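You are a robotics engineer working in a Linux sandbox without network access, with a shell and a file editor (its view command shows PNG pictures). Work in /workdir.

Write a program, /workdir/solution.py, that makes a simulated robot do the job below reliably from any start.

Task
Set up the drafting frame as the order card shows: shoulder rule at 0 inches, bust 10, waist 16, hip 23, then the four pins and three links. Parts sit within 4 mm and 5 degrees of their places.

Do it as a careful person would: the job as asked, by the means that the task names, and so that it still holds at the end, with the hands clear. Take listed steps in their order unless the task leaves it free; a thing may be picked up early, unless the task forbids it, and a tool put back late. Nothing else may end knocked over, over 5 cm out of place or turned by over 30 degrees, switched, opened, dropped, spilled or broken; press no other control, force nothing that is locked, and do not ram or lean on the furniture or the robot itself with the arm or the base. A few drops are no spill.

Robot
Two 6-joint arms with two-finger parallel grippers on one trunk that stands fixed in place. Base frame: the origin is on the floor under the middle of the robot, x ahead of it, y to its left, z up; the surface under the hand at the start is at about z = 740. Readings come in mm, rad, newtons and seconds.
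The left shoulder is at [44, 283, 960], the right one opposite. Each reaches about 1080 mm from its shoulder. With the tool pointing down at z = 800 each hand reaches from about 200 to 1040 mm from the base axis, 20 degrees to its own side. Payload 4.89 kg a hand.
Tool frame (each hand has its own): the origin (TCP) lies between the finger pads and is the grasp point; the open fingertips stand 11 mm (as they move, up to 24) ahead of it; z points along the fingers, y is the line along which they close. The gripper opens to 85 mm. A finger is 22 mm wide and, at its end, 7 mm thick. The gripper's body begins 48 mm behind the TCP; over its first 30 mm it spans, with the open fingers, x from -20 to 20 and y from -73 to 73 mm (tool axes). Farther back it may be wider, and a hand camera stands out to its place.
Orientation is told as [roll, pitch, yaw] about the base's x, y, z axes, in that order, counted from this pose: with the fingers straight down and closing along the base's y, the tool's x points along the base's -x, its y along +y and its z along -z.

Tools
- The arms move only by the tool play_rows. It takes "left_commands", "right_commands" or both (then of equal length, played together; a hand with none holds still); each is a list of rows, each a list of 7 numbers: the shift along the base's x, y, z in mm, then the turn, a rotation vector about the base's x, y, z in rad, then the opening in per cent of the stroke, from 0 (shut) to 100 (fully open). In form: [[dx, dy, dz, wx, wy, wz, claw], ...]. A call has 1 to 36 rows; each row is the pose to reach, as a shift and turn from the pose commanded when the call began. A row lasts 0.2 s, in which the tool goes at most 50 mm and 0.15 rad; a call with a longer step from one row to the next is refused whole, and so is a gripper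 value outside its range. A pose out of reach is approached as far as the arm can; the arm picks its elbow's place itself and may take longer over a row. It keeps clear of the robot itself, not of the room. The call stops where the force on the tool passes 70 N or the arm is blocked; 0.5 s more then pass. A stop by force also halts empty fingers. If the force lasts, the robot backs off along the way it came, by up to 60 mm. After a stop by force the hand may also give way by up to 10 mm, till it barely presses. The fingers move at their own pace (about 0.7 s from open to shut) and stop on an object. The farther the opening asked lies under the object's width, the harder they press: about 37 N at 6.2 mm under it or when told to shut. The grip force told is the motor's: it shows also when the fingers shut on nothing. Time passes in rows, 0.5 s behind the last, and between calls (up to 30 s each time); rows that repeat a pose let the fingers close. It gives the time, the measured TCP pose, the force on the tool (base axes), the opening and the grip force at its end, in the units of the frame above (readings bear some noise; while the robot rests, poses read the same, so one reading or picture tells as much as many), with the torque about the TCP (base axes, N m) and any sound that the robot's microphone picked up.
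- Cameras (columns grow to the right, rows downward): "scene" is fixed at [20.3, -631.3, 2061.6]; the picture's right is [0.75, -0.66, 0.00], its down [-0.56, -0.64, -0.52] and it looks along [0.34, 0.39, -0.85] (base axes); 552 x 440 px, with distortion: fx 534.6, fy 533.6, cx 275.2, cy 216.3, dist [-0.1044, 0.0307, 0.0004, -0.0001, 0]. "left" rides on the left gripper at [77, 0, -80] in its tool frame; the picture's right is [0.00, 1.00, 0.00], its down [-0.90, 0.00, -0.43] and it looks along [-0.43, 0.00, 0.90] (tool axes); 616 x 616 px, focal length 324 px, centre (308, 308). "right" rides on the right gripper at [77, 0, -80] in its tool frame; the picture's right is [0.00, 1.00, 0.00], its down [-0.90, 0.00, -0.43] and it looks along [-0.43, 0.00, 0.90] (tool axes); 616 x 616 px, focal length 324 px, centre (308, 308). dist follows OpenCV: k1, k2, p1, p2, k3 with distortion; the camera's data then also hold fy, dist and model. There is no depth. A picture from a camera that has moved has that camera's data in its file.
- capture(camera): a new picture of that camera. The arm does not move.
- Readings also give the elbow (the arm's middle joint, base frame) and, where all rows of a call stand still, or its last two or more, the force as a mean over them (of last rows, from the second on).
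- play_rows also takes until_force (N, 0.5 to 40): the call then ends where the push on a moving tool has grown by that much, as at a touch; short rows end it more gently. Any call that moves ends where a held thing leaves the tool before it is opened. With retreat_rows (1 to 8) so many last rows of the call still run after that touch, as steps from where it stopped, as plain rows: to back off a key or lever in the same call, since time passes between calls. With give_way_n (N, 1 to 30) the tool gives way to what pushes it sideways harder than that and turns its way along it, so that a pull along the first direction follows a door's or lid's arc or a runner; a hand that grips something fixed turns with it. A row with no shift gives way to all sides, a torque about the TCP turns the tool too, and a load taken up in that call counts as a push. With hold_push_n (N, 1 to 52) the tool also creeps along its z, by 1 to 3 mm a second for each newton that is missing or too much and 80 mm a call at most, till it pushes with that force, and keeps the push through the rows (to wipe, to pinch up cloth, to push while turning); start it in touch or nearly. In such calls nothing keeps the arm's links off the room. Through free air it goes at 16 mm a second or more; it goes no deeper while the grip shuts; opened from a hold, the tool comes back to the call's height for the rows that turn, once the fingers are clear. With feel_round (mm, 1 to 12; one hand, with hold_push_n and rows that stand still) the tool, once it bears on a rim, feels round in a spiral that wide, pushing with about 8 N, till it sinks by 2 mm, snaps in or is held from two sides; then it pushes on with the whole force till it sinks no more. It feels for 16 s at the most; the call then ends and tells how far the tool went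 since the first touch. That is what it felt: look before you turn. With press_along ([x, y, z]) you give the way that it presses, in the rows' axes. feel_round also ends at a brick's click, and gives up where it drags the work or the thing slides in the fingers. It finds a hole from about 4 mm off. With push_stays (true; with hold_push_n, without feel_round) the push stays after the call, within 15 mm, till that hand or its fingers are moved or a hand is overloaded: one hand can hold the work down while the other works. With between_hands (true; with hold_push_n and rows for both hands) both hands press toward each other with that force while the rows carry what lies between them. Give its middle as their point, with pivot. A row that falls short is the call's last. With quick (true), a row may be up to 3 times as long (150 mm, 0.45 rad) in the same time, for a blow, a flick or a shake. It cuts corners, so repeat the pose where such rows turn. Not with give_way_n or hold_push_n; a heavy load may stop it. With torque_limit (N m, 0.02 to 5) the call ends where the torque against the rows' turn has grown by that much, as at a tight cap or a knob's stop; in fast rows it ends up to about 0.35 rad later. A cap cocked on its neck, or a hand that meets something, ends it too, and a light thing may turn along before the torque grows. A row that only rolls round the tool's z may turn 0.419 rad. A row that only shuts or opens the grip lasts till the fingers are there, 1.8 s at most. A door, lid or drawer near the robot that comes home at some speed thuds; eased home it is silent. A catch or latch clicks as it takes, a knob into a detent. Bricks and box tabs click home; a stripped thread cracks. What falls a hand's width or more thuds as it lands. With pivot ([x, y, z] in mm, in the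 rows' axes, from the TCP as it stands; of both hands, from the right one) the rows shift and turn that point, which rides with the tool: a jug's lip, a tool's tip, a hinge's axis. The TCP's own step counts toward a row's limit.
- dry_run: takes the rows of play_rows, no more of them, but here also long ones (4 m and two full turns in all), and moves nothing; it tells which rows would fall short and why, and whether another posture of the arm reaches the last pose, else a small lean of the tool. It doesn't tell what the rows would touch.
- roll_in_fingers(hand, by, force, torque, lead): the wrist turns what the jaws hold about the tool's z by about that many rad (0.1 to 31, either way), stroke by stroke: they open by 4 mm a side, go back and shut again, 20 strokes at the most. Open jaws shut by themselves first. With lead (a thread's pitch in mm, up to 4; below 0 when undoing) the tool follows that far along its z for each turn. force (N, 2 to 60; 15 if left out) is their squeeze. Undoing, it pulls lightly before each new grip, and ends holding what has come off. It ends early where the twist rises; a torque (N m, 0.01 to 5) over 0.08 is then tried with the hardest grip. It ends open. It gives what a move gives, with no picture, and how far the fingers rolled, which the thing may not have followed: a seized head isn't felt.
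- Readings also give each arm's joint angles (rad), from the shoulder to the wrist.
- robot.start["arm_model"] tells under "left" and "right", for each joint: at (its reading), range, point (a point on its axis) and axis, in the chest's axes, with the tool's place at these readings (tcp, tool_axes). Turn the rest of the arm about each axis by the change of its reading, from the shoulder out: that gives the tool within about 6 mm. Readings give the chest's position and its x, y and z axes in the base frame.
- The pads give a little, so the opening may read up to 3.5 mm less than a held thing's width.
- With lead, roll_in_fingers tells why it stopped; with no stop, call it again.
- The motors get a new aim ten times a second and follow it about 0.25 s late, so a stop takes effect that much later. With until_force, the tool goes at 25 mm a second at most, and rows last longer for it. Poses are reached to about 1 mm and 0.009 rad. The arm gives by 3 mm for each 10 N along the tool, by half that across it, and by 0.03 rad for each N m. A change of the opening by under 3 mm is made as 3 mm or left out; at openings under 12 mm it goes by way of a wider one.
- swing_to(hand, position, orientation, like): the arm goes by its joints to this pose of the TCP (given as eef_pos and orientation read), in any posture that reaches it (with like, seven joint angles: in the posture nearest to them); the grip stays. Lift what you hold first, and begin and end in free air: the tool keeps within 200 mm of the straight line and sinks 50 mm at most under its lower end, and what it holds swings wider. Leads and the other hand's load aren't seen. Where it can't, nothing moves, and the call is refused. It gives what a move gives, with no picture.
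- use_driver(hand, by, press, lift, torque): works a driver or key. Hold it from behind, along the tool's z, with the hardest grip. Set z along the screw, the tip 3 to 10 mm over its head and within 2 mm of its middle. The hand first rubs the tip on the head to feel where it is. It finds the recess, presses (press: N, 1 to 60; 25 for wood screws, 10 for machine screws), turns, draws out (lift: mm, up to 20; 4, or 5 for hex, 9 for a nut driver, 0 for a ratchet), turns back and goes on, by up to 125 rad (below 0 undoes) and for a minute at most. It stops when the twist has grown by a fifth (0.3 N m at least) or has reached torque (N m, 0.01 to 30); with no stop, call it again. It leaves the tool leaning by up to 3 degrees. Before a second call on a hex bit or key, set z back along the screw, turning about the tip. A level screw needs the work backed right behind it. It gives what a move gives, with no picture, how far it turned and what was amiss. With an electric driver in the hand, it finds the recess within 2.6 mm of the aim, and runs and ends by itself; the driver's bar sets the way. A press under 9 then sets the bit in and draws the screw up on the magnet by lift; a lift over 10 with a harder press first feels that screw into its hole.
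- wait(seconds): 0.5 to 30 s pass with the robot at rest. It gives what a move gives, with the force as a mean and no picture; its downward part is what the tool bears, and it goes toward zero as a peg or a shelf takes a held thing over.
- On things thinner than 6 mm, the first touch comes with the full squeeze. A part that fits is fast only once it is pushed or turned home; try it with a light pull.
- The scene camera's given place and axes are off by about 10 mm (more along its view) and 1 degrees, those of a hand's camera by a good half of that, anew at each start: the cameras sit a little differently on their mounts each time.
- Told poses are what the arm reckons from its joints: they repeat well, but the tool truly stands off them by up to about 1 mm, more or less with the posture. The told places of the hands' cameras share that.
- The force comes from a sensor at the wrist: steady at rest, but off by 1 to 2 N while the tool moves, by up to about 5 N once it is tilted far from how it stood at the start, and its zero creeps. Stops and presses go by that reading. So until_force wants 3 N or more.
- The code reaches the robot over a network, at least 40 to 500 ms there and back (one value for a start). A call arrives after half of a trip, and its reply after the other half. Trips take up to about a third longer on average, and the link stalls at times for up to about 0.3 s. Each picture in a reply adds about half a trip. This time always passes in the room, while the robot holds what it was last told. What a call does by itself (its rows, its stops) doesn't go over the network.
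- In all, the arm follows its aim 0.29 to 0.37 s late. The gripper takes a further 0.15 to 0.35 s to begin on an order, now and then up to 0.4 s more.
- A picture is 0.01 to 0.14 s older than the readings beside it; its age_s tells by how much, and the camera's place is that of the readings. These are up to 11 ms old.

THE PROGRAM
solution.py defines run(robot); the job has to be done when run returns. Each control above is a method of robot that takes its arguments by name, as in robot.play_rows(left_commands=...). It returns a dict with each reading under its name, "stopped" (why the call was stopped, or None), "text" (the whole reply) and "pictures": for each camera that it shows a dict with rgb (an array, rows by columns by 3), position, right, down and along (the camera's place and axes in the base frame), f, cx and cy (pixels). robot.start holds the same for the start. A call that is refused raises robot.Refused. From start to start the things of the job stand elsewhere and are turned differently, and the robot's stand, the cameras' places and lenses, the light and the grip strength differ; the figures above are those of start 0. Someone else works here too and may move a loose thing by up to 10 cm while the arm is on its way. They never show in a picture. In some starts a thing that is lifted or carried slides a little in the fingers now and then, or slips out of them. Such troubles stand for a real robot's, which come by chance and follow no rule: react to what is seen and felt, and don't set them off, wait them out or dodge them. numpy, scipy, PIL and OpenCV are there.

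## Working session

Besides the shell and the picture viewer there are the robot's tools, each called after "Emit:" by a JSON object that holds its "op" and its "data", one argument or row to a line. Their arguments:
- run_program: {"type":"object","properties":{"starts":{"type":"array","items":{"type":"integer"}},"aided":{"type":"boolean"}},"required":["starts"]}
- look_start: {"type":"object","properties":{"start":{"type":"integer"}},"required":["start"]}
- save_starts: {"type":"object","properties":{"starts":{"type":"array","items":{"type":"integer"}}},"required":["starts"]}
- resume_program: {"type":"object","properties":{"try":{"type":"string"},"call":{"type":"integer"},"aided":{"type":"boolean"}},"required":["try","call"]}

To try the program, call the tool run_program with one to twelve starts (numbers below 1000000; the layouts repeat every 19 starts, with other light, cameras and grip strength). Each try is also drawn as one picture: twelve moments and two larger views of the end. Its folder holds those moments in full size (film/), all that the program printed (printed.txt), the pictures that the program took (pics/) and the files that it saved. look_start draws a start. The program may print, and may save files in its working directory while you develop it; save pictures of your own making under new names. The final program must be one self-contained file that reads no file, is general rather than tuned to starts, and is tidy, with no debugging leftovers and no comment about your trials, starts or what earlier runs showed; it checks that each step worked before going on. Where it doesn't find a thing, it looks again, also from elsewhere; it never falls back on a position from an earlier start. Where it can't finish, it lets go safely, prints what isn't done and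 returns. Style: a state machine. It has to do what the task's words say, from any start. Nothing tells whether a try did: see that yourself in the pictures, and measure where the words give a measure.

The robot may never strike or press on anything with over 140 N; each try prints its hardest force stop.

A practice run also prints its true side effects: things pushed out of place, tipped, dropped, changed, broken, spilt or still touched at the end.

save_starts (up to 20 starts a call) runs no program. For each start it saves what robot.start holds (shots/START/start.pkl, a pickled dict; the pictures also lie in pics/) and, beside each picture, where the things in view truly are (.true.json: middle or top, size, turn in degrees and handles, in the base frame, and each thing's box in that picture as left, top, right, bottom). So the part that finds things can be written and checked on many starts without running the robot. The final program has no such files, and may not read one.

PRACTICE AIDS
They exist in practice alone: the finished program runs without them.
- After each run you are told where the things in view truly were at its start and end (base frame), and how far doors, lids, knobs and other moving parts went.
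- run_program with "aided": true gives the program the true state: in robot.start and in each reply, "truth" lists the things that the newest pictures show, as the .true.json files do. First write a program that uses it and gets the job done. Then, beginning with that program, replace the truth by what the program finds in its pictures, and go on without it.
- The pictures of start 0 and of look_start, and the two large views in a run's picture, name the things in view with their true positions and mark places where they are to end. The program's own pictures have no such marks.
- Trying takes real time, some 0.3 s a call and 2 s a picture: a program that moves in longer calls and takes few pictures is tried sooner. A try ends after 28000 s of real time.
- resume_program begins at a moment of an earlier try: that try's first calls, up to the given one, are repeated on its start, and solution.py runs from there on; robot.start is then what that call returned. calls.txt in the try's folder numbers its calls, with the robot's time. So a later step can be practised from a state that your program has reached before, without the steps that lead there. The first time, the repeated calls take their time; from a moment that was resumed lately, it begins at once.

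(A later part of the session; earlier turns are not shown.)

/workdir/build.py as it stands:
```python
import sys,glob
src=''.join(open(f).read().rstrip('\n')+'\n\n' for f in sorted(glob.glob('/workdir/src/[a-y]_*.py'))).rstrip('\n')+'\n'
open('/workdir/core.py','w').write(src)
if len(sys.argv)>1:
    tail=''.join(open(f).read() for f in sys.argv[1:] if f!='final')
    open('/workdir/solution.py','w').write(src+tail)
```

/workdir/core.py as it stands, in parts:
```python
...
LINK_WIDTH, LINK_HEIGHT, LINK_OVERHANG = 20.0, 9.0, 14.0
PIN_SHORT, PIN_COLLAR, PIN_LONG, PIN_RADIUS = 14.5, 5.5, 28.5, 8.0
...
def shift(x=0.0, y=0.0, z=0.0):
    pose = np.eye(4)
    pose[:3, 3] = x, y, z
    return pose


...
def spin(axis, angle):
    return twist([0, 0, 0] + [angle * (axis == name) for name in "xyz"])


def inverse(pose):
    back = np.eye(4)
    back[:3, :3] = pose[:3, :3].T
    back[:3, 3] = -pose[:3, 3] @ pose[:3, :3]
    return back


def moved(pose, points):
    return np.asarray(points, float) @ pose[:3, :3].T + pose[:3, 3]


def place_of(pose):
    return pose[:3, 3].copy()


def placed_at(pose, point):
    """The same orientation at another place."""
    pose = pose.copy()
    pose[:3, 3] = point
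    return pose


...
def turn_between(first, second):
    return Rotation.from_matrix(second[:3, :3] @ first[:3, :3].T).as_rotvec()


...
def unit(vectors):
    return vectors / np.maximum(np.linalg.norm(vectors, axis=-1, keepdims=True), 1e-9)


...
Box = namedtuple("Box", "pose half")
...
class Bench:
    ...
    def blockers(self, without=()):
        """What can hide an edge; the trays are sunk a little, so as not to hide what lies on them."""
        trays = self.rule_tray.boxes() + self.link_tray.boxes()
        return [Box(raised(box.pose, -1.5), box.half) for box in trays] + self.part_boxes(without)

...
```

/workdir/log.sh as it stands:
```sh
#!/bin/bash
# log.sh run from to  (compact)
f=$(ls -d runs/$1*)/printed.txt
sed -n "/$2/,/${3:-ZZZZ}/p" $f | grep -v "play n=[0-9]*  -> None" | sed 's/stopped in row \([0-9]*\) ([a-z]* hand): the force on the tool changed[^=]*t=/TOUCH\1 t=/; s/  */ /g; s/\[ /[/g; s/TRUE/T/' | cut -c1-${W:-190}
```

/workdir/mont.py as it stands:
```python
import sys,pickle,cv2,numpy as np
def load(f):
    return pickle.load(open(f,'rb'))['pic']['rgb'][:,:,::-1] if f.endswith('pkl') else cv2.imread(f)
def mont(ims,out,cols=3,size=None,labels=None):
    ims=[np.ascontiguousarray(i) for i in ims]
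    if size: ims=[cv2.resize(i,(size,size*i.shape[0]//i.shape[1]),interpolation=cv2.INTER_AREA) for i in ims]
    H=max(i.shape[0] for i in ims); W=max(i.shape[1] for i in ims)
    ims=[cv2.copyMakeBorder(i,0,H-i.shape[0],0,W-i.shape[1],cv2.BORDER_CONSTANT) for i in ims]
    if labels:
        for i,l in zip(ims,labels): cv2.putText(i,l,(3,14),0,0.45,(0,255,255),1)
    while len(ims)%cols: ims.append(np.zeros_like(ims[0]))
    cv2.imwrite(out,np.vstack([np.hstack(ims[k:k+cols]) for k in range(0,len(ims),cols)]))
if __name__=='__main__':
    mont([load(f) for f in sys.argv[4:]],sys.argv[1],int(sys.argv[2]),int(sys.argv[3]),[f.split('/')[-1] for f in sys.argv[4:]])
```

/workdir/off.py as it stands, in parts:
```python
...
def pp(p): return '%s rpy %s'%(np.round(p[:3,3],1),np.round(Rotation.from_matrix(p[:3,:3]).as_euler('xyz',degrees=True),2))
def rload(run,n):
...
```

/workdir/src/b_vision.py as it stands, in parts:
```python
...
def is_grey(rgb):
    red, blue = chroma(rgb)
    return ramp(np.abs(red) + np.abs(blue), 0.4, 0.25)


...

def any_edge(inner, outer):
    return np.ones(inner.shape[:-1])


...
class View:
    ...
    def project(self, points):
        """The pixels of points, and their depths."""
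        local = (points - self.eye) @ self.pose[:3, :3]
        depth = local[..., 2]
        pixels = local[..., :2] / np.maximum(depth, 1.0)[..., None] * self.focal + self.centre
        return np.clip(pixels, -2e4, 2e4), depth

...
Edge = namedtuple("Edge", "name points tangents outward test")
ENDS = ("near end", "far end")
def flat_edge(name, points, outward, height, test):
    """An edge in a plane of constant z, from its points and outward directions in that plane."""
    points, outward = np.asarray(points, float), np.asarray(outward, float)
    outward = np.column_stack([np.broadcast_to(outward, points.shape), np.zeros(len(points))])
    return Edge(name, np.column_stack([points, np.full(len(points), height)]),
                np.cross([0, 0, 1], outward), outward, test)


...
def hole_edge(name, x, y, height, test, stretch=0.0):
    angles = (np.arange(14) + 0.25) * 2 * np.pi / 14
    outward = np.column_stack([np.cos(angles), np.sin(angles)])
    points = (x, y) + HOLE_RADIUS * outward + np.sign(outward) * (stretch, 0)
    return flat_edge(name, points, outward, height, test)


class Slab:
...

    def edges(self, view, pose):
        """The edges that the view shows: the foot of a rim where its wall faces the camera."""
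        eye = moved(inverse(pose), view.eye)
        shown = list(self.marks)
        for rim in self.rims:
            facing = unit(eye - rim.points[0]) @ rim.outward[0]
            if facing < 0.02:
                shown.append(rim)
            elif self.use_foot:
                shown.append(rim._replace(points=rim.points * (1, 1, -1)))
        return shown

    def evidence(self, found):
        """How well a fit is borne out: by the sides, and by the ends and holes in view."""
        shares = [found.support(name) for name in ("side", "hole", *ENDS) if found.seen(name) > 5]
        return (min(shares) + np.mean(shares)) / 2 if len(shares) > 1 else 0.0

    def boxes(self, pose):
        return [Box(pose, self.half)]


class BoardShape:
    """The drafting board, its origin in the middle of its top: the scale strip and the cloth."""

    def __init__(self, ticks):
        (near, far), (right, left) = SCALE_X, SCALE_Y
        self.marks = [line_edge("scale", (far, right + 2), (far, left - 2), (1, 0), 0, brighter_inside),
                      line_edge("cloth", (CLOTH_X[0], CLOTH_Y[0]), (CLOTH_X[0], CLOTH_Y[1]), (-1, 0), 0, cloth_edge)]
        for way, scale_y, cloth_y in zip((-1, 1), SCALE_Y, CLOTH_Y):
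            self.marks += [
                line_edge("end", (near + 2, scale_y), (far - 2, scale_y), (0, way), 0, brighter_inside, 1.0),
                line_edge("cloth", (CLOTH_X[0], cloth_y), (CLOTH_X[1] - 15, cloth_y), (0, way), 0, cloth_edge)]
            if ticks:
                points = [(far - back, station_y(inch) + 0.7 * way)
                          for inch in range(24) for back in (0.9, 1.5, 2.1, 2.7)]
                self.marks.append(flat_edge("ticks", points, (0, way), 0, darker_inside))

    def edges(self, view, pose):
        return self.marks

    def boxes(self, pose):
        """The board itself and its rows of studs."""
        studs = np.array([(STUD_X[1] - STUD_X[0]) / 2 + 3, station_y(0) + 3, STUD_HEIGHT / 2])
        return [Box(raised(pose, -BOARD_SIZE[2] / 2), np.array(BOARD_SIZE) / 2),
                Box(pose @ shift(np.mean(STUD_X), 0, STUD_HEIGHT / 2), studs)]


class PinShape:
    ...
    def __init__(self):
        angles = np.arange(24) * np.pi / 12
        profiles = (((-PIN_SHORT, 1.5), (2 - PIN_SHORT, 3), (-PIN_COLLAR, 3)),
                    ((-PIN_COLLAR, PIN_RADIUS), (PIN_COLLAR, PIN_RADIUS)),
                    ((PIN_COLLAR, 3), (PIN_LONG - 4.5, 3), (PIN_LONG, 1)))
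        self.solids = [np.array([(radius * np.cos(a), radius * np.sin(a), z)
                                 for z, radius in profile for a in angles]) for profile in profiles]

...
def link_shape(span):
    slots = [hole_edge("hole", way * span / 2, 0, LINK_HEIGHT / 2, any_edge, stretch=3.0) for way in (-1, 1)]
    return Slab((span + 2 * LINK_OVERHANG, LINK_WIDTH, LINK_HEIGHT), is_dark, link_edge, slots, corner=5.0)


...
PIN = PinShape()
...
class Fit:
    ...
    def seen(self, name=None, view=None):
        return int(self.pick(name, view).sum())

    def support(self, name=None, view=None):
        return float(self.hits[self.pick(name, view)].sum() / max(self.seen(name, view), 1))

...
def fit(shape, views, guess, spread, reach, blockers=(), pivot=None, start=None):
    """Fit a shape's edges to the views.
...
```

View /workdir/tmp/m.png

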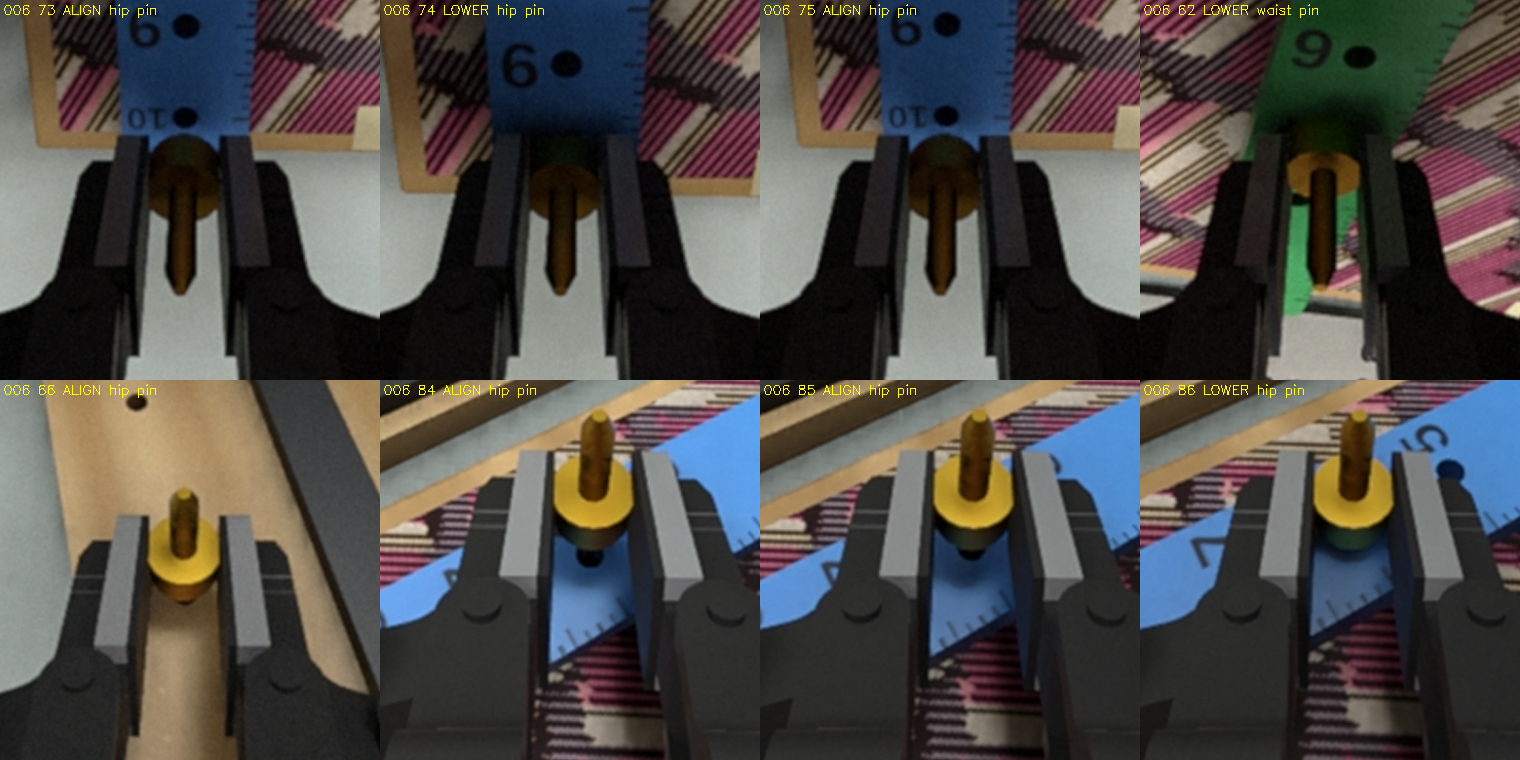

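```bash
cd /workdir && ./log.sh 006 "view 114 right" | head -80
```

```text
 [view 114 right]
 held [0.3 -0. -0. ] r[-0.1 -5.1 -0. ] | world [725.8 -161.5 809.4] r[0.3 0.2 -68. ] | hole:14/1.00 near end:9/0.78 side:85/0.79 1 T [725.0, -161.0, 809.0] turn -68.0 tilt 1
 site [1. 0.3 0.4] r[0. 0. 0.] far end:14/1.00 hole:70/1.00 side:113/0.88
 misfit [0.31 -0.33] [-0.5 0.1 -0.6] r[0.3 0.2 -0.1]
LOWER medium link t=500
 play n=14 {'until_force': 6} -> None t=504 tcp [722.9 -154.9 801.4] err [-0.1 0.3 -0. ] [1. -3. -0.] F [-0.4 0.4 0.6] gap 19.9
 [view 115 right]
 held [0.5 -0. 0.1] r[-0.1 -5.2 -0.1] | world [725.6 -161.4 780. ] r[0.2 0.2 -68. ] | hole:19/0.63 side:94/0.78 26 T [725.0, -161.0, 780.0] turn -68.0 tilt 1
 misfit [0.28 -0.72] [-0.7 -0. -1.1] r[0.2 0.2 -0.1]
RELEASE medium link t=504
VERIFY medium link t=508
 [view 116 right]
 site [0.9 0.2 0.5] r[0. 0. 0.] far end:14/1.00 hole:70/1.00 side:136/0.87
 refit medium link [725.9 -162.7 780.3] r[0. 0.4 -68.3] far end:2/1.00 hole:17/1.00 near end:9/0.56 side:140/0.66 T [725.0, -162.0, 778.0] turn -68.0 tilt 0
 misfit [1.05 -0.27] [0.7 -0.2 -1. ] r[0. 0.4 -0.5]
CHOOSE t=508
PLAN short link t=508
 plan 0.0s short link cost 0.5 right grip [0. 0. 20.8] r[180. 0. 180.] gap 36 pick [600.6 -375.5 761.3] r[0. 0. -0.] place [715.6 3.9 789.7] r[0. 0. 70.5] entry 14.0
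APPROACH short link t=508
 [view 117 right]
 refit short link [600.4 -375.2 761.2] r[1.5 -0.3 0. ] far end:9/1.00 hole:28/0.96 near end:9/0.89 side:118/0.99 T [600.0, -375.0, 760.0] turn 0.0 tilt 0
 refit short link [600.4 -375.3 761.6] r[0. -0. 0.] far end:9/1.00 hole:28/0.96 near end:9/0.89 side:118/0.99 T [600.0, -375.0, 760.0] turn 0.0 tilt 0
GRASP short link t=511
 play n=11 {'until_force': 6} -> None t=516 tcp [599.6 -374.6 781.8] err [-0.8 0.6 -0.6] [-0. 0. -1.] F [-0.3 0.3 0.6] gap 35.9
 [view 118 right]
 held [0.9 -0. 0.2] r[0. -0.5 0.1] | world [600.8 -375. 787.3] r[0. -0.5 0.1] | hole:27/0.89 near end:9/1.00 side:81/1.00 1 T [600.0, -375.0, 786.0] turn 0.0 tilt 0
CARRY short link t=519
ALIGN short link t=523
 [view 119 right]
 held [1. 0. 0.4] r[0.1 -0.2 0. ] | world [714.5 4.2 813.1] r[-0.2 0.2 70.4] | hole:28/1.00 near end:9/0.44 side:81/0.78 26 T [714.0, 4.0, 812.0] turn 70.0 tilt 1
 site [-0.2 -0.6 0.5] r[0. 0. 0.] far end:14/1.00 hole:70/1.00 side:122/0.89
 misfit [1.8 3.17] [0.1 1.7 3. ] r[-0.2 0.2 -0.1]
 [view 120 right]
 held [1. 0.1 0.5] r[0.1 -0.2 0.1] | world [716. 3.5 809.1] r[-0.1 0.2 70.4] | hole:28/1.00 near end:9/0.33 side:82/0.74 26 T [716.0, 3.0, 808.0] turn 70.0 tilt 1
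 site [-0.4 -0.8 0.5] r[0. 0. 0.] far end:14/1.00 hole:70/1.00 side:119/0.91
 misfit [0.42 -0.95] [0.1 0.3 -1.2] r[-0.1 0.2 -0.1]
LOWER short link t=525
 play n=10 {'until_force': 6} -> None t=528 tcp [715.7 3.3 809.6] err [-0.1 0.5 -0.1] [-0. -2. -2.] F [0.3 0.2 1.3] gap 19.9
 [view 121 right]
 held [1. 0. 0.6] r[0.1 -0.2 0.1] | world [715.9 4.1 789.4] r[-0.1 0. 70.4] | hole:21/1.00 near end:9/0.22 side:81/0.54 26 T [716.0, 4.0, 788.0] turn 70.0 tilt 0
 misfit [0.72 -0.86] [0.7 0.6 -0.9] r[-0.1 0. -0.1]
RELEASE short link t=528
VERIFY short link t=532
 [view 122 right]
 site [-0.4 -0.7 0.5] r[0. 0. 0.] far end:14/1.00 hole:70/1.00 side:137/0.92
 refit short link [715.4 3.3 789.1] r[0.2 -0.1 70.4] far end:9/0.67 hole:21/1.00 near end:9/0.33 side:118/0.57 T [715.0, 3.0, 787.0] turn 70.0 tilt 0
 misfit [0.88 -0.92] [-0.3 0.7 -1.1] r[0.2 -0.1 -0.1]
CHOOSE t=532
INSPECT t=532
FINISH t=532
The drafting frame is set up.
real 509.2911705970764 cpu 28.692674843
```

```bash
cd /workdir && CROP=108,120,400 python3 show.py 006 3 520 101 119 121 122 112 94
```

```text
(no output)
```

View /workdir/tmp/m.png

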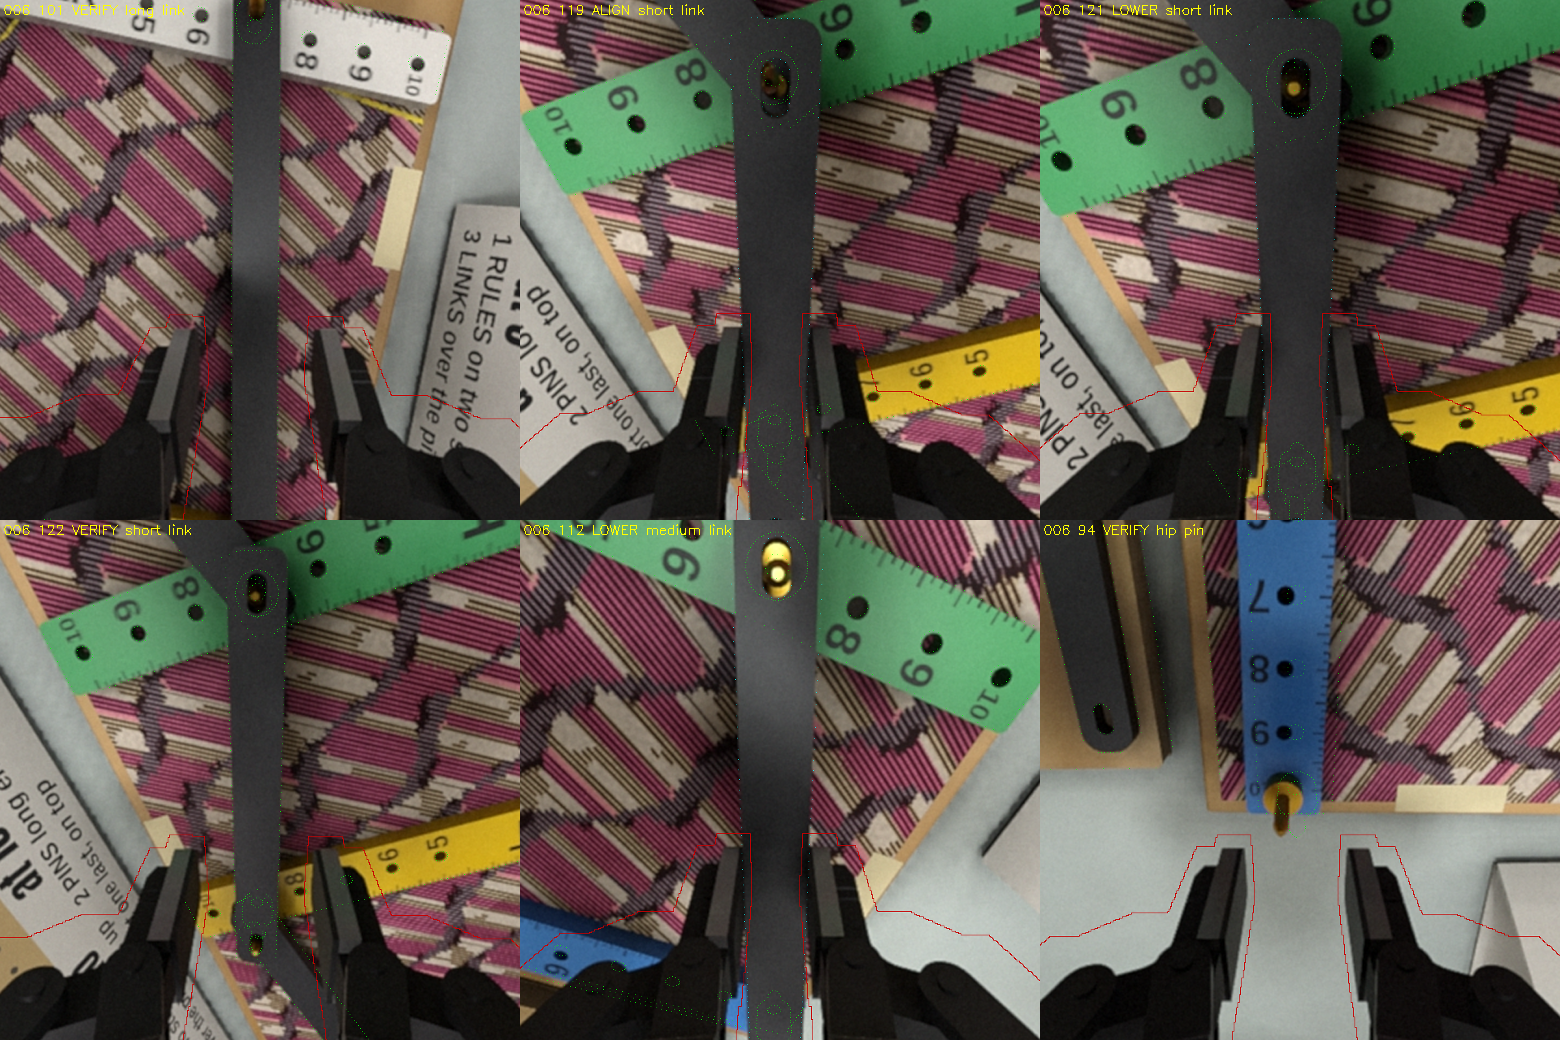

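```bash
cd /workdir && python3 - <<'EOF'
import re
p='src/b_vision.py'; s=open(p).read()
old=s[s.index("    def edges(self, view, pose):\n        hulls = self.hulls(view, pose)"):s.index("    def boxes(self, pose):\n        return [Box(pose, np.array([PIN_RADIUS")]
new='''    def edges(self, view, pose):
        """Its outline, and within that the collar's rim and the shaft on the camera's side."""
        if view.project(place_of(pose))[1] < PIN_LONG + 10:
            return []
        hulls = self.hulls(view, pose)
        eye = moved(inverse(pose), view.eye)
        front = 2 if eye[2] > 0 else 0

        def beside(points, pieces):
            return np.array([all(cv2.pointPolygonTest(hulls[n][1], (float(u), float(v)), True) < -1.5 for n in pieces)
                             for u, v in view.project(moved(pose, points))[0]], bool)

        shown = []
        for piece, (corners, pixels) in enumerate(hulls):
            spans = np.roll(corners, -1, axis=0) - corners
            lengths = np.linalg.norm(np.roll(pixels, -1, axis=0) - pixels, axis=1)
            along = np.interp(np.arange(0.5, lengths.sum(), 2.0), np.r_[0, lengths.cumsum()],
                              np.arange(len(corners) + 1))
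            index = np.minimum(along.astype(int), len(corners) - 1)
            points = corners[index] + spans[index] * (along - index)[:, None]
            outward = unit(np.cross(spans[index], points - eye))
            outward *= np.sign(np.sum(outward * (points - corners.mean(axis=0)), axis=1))[:, None]
            free = beside(points, {0, 1, 2} - {piece})
            tip = (piece != 1) & (np.hypot(points[:, 0], points[:, 1]) < 2.8)
            for name, chosen, test in (("collar" if piece == 1 else "shaft", free & ~tip, pin_edge),
                                       ("tip", free & tip, pin_edge),
                                       ("inner", ~free & (piece == front), any_edge)):
                shown.append(Edge(name, points[chosen], unit(spans[index])[chosen], outward[chosen], test))
        rim = flat_edge("inner", PIN_RADIUS * self.around, self.around, np.sign(eye[2]) * PIN_COLLAR, any_edge)
        chosen = (np.sum(unit(eye - rim.points) * rim.outward, axis=1) > 0.25) & beside(rim.points, [front])
        return shown + [Edge("inner", rim.points[chosen], rim.tangents[chosen], rim.outward[chosen], any_edge)]

    def evidence(self, found):
        shares = [found.support(name) for name in ("collar", "shaft", "tip", "inner") if found.seen(name) > 3]
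        return np.mean(shares) if len(shares) > 1 else 0.0

'''
s=s.replace(old,new)
s=s.replace('''        angles = np.arange(24) * np.pi / 12
        profiles =''','''        angles = np.arange(36) * np.pi / 18
        self.around = np.column_stack([np.cos(angles), np.sin(angles)])
        profiles =''')
s=s.replace('''np.array([(radius * np.cos(a), radius * np.sin(a), z)
                                 for z, radius in profile for a in angles]) for profile in profiles]''','''np.array([(*(radius * way), z) for z, radius in profile for way in self.around])
                       for profile in profiles]''')
s=s.replace('''    slots = [hole_edge("hole", way * span / 2, 0, LINK_HEIGHT / 2, any_edge, stretch=3.0) for way in (-1, 1)]''','''    slots = [hole_edge(end, way * span / 2, 0, LINK_HEIGHT / 2, slot_edge, stretch=3.0)
             for way, end in zip((-1, 1), ENDS)]''')
s=s.replace('''def any_edge(inner, outer):''','''def slot_edge(inner, outer):
    return is_grey(outer)


def any_edge(inner, outer):''')
open(p,'w').write(s)
EOF
python3 build.py
cat > t7.py <<'EOF'
# in-hand pin fits offline: kept vs loose, from the grip's nominal pose
import sys
from off import *
def fs(F): return ' '.join('%s:%d/%.2f' % (n, F.seen(n), F.support(n)) for n in np.unique(F.names))
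run=sys.argv[1]
for n in map(int,sys.argv[2:]):
    ref=n
    v=rload(run,n); d=v.d
    held=d['held'] if not (75<=n<=78) else rload(run,73).d['held']
    tool=d['tool']; guess=tool@held
    sight = moved(inverse(tool), v.eye) - place_of(held)
    pivot = placed_at(tool @ spin("y", np.arctan2(sight[0], sight[2])), place_of(guess))
    kept, loose = (2, 0.5, 0.03, 0.005, 0.004, 0.005), (4, 0.5, 0.4, 0.005, 0.15, 0.005)
    bl=v.B.blockers([])
    b=fit(PIN,[v],guess,kept,3,bl,pivot)
    print(n,d['state'],'kept %.2f'%PIN.evidence(b),pp(inverse(guess)@b.pose),fs(b))
    fits=[fit(PIN,[v],pivot @ shift(x) @ spin("y", turn) @ inverse(pivot) @ guess,loose,4,bl,pivot) for x in (0,-4,4) for turn in (0,-.3,.3,-.6,.6)]
    fits.sort(key=lambda f:-PIN.evidence(f))
    last=None
    k=0
    for f in fits:
        if last is None or np.linalg.norm(turn_between(last,f.pose))>.05:
            print('      %.2f'%PIN.evidence(f),pp(inverse(guess)@f.pose),fs(f)); last=f.pose; k+=1
            if k==2: break
EOF
python3 t7.py 006 47 48 50 53 56 59 62 65 66 67 72 73 74 75 76 78 83 84 86 91 93
```

```text
47 GRASP kept 0.78 [-0.  -0.  -0.1] rpy [-0.04 -0.01 -0.  ] collar:14/0.57 inner:27/0.56 shaft:47/1.00 tip:23/1.00
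      0.86 [-0.1 -0.  -0.1] rpy [ 0.03 -1.91 -0.01] collar:13/0.54 inner:28/0.89 shaft:45/1.00 tip:23/1.00
      0.84 [ 0.  -0.  -0.5] rpy [-0.1  12.38  0.01] collar:11/1.00 inner:22/0.77 shaft:57/0.95 tip:23/0.65
48 ALIGN kept 0.78 [-0.   0.  -0.1] rpy [-0.01  0.01 -0.  ] collar:14/0.57 inner:27/0.56 shaft:47/1.00 tip:23/1.00
      0.86 [-0.1  0.  -0.1] rpy [ 0.02 -1.61 -0.01] collar:14/0.57 inner:28/0.86 shaft:45/1.00 tip:23/1.00
      0.80 [-0.1  0.  -0.6] rpy [-0.1  10.27  0.02] collar:14/1.00 inner:23/0.61 shaft:55/0.95 tip:23/0.65
50 LOWER kept 0.86 [-0.2  0.  -0.4] rpy [-0.04 -0.02 -0.  ] collar:14/0.50 inner:27/0.93 shaft:40/1.00 tip:16/1.00
      0.90 [-0.1 -0.  -0.5] rpy [-0.12 12.28  0.01] collar:11/1.00 inner:22/0.59 shaft:46/1.00 tip:15/1.00
      0.86 [ 1.9  0.  -1.9] rpy [-0.06  1.3   0.02] collar:5/1.00 inner:26/0.92 shaft:41/1.00 tip:15/0.53
53 GRASP kept 0.94 [-0.1  0.3 -0.1] rpy [-0.34  0.04 -0.  ] collar:15/0.80 inner:36/0.94 shaft:24/1.00 tip:13/1.00
      0.90 [ 0.5  0.3 -1.3] rpy [-0.32  1.83  0.05] collar:16/0.69 inner:36/0.92 shaft:24/1.00 tip:13/1.00
      0.86 [ 0.2  0.2 -0.1] rpy [-0.3  -6.08  0.04] collar:22/0.82 inner:39/0.95 shaft:19/0.95 tip:11/0.73
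56 LOWER kept 0.92 [-0.3 -0.  -0.2] rpy [-0.07  0.07 -0.  ] collar:14/0.79 inner:36/0.89 shaft:24/1.00 tip:13/1.00
      0.85 [-0.2 -0.  -1.3] rpy [-0.18  3.23  0.  ] collar:15/0.53 inner:35/0.89 shaft:26/1.00 tip:13/1.00
      0.82 [-0.1 -0.  -0.2] rpy [-0.1  -5.19 -0.03] collar:22/0.86 inner:39/0.82 shaft:19/0.95 tip:11/0.64
59 GRASP kept 0.71 [-0.  -0.2 -0. ] rpy [ 0.14  0.03 -0.  ] collar:12/0.33 inner:31/0.97 shaft:36/0.92 tip:22/0.64
      0.88 [ 0.5 -0.2  0.5] rpy [ 0.16 -4.1   0.01] collar:14/0.71 inner:32/0.94 shaft:34/1.00 tip:20/0.85
      0.76 [ 2.1 -0.2 -0.4] rpy [ 0.25 -7.28 -0.08] collar:14/0.64 inner:35/0.94 shaft:30/0.97 tip:16/0.50
62 LOWER kept 0.82 [-0.5  0.1 -0.7] rpy [0.04 0.02 0.  ] collar:12/0.42 inner:32/1.00 shaft:32/1.00 tip:16/0.88
      0.85 [ 0.5  0.1 -1.3] rpy [ 0.03 -0.38 -0.  ] collar:12/0.42 inner:31/1.00 shaft:33/0.97 tip:15/1.00
      0.75 [1.9 0.1 0.3] rpy [  0.16 -18.46   0.01] collar:14/0.14 inner:38/0.95 shaft:21/1.00 tip:11/0.91
65 GRASP kept 0.79 [ 0.1 -0.1 -0. ] rpy [ 0.07 -0.06  0.  ] collar:21/0.86 inner:36/0.69 shaft:11/0.82 tip:3/1.00
      0.90 [-0.4 -0.1 -2.1] rpy [ 0.   -3.42 -0.02] collar:22/0.91 inner:38/0.68 shaft:10/1.00 tip:6/1.00
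      0.76 [-2.7 -0.1  1.4] rpy [0.06 6.29 0.04] collar:22/0.82 inner:32/0.75 shaft:7/0.71
66 ALIGN kept 0.86 [ 0.  0. -0.] rpy [-0.01 -0.02  0.  ] collar:21/0.95 inner:36/1.00 shaft:11/0.64 tip:3/1.00
      0.99 [-0.6  0.  -2. ] rpy [ 0.01 -4.74 -0.03] collar:21/1.00 inner:37/0.97 shaft:12/1.00 tip:6/1.00
      0.88 [-0.3  0.  -1.3] rpy [-0.03 -0.59 -0.01] collar:21/1.00 inner:36/1.00 shaft:11/0.64 tip:3/1.00
67 LOWER kept 0.85 [-0.1  0.   0. ] rpy [-0.01 -0.02  0.  ] collar:21/0.95 inner:35/1.00 shaft:10/0.60 tip:3/1.00
      1.00 [-0.4 -0.  -1. ] rpy [-0.02 -4.17 -0.02] collar:22/1.00 inner:38/1.00 shaft:12/1.00 tip:5/1.00
      0.84 [-2.8  0.   1.2] rpy [0.02 3.91 0.02] collar:22/0.68 inner:30/0.83 shaft:10/1.00
72 GRASP kept 0.95 [-0.1 -0.2 -0.1] rpy [0.21 0.04 0.  ] collar:14/0.86 inner:36/0.94 shaft:24/1.00 tip:13/1.00
      0.94 [ 0.5 -0.2 -1.4] rpy [ 0.22  2.69 -0.04] collar:14/0.79 inner:35/0.97 shaft:26/1.00 tip:13/1.00
      0.83 [ 0.2 -0.2 -0.1] rpy [ 0.09 -4.57 -0.01] collar:18/0.72 inner:37/0.95 shaft:22/1.00 tip:11/0.64
73 ALIGN kept 0.85 [-0.1  0.1 -0.1] rpy [0.17 0.   0.  ] collar:15/0.67 inner:36/0.75 shaft:25/1.00 tip:13/1.00
      0.88 [ 0.1  0.2 -0.2] rpy [ 0.06 -6.44  0.01] collar:20/0.70 inner:39/0.92 shaft:18/1.00 tip:11/0.91
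      0.79 [-0.8  0.1 -0.7] rpy [ 0.18  3.5  -0.01] collar:11/0.36 inner:35/0.89 shaft:27/1.00 tip:14/0.93
74 LOWER kept 0.79 [-0.5  0.1 -0.4] rpy [0.   0.11 0.  ] collar:15/0.33 inner:36/0.97 shaft:24/1.00 tip:13/0.85
      0.90 [3.8 0.1 4.4] rpy [  0.08 -16.43   0.09] collar:20/0.75 inner:40/0.85 shaft:15/1.00 tip:8/1.00
      0.84 [-0.4  0.1 -1.4] rpy [ 0.13  4.36 -0.  ] collar:13/0.38 inner:34/0.97 shaft:28/1.00 tip:13/1.00
75 ALIGN kept 0.84 [-0.2  0.1 -0.1] rpy [0.08 0.04 0.  ] collar:15/0.47 inner:36/0.89 shaft:24/1.00 tip:13/1.00
      0.84 [ 0.1  0.1 -0.2] rpy [ 0.02 -6.47  0.02] collar:20/0.70 inner:39/0.92 shaft:19/1.00 tip:11/0.73
      0.81 [-0.9  0.1 -0.8] rpy [ 0.12  3.79 -0.01] collar:11/0.36 inner:35/0.94 shaft:27/1.00 tip:14/0.93
76 ALIGN kept 0.89 [-0.2  0.1 -0.2] rpy [0.05 0.03 0.  ] collar:14/0.79 inner:36/0.94 shaft:24/1.00 tip:13/0.85
      0.90 [ 0.8  0.1 -1.3] rpy [-0.01 -2.56  0.  ] collar:16/0.81 inner:37/1.00 shaft:22/1.00 tip:13/0.77
      0.86 [ 0.2  0.2 -0.1] rpy [ 0.09 -6.73  0.01] collar:20/0.80 inner:39/1.00 shaft:19/1.00 tip:11/0.64
78 LOWER kept 0.73 [-0.5  0.1 -0.4] rpy [0.   0.06 0.  ] collar:14/0.21 inner:36/1.00 shaft:24/1.00 tip:13/0.69
      0.82 [3.7 0.1 4.4] rpy [  0.1  -16.29   0.05] collar:21/0.71 inner:40/0.78 shaft:15/0.93 tip:8/0.88
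      0.82 [-0.7  0.1 -0.7] rpy [ 0.11  3.25 -0.01] collar:12/0.33 inner:35/1.00 shaft:27/1.00 tip:14/0.93
83 GRASP kept 0.82 [-0.1  0.1  0.1] rpy [-0.03  0.08  0.  ] collar:26/1.00 inner:40/0.93 shaft:14/1.00 tip:8/0.38
      0.93 [-0.8  0.2 -1.9] rpy [-0.19 -4.26  0.07] collar:26/1.00 inner:40/0.85 shaft:17/1.00 tip:9/0.89
      0.76 [-3.6  0.3  2.1] rpy [-0.    6.97 -0.03] collar:28/0.61 inner:39/0.62 shaft:12/0.83 tip:4/1.00
84 ALIGN kept 0.75 [ 0.  0. -0.] rpy [-0.1   0.03 -0.  ] collar:26/0.50 inner:40/1.00 shaft:14/0.86 tip:8/0.62
      0.85 [ 0.3  0.  -0.2] rpy [-0.23 -4.84  0.  ] collar:26/0.38 inner:40/1.00 shaft:17/1.00 tip:10/1.00
      0.79 [-3.3  0.3  1.9] rpy [-0.03  5.57 -0.02] collar:27/0.74 inner:39/0.77 shaft:12/0.67 tip:6/1.00
86 LOWER kept 0.79 [ 0.3 -0.1 -0.2] rpy [-0.18 -0.05 -0.  ] collar:26/0.23 inner:40/1.00 shaft:16/0.94 tip:10/1.00
      0.80 [-3.3 -0.   1.4] rpy [ 0.12 12.07  0.  ] collar:28/0.71 inner:36/0.75 shaft:13/0.92 tip:2/1.00
      0.78 [ 0.4 -0.1 -0.2] rpy [-0.13 -0.51 -0.  ] collar:26/0.23 inner:40/1.00 shaft:18/1.00 tip:9/0.89
91 GRASP kept 0.73 [0.3 0.2 0.3] rpy [-0.17 -0.04 -0.  ] collar:16/0.69 inner:37/0.86 shaft:24/0.67 tip:13/0.69
      0.74 [ 0.9  0.2 -0.5] rpy [-0.14 -6.05  0.02] collar:22/0.77 inner:39/0.90 shaft:19/0.74 tip:11/0.55
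      0.72 [0.5 0.2 0.2] rpy [-0.19 -0.42 -0.  ] collar:16/0.69 inner:37/0.86 shaft:24/0.62 tip:13/0.69
93 LOWER kept 0.86 [-0.4 -0.  -0.4] rpy [-0.01  0.14  0.  ] collar:16/0.44 inner:37/1.00 shaft:24/1.00 tip:13/1.00
      0.86 [ 4.4 -0.   3.2] rpy [  0.06 -15.28  -0.08] collar:22/0.73 inner:41/0.73 shaft:15/1.00 tip:8/1.00
      0.84 [ 0.  -0.  -2.4] rpy [-0.07  5.89  0.01] collar:5/0.40 inner:35/0.97 shaft:29/1.00 tip:13/1.00
```

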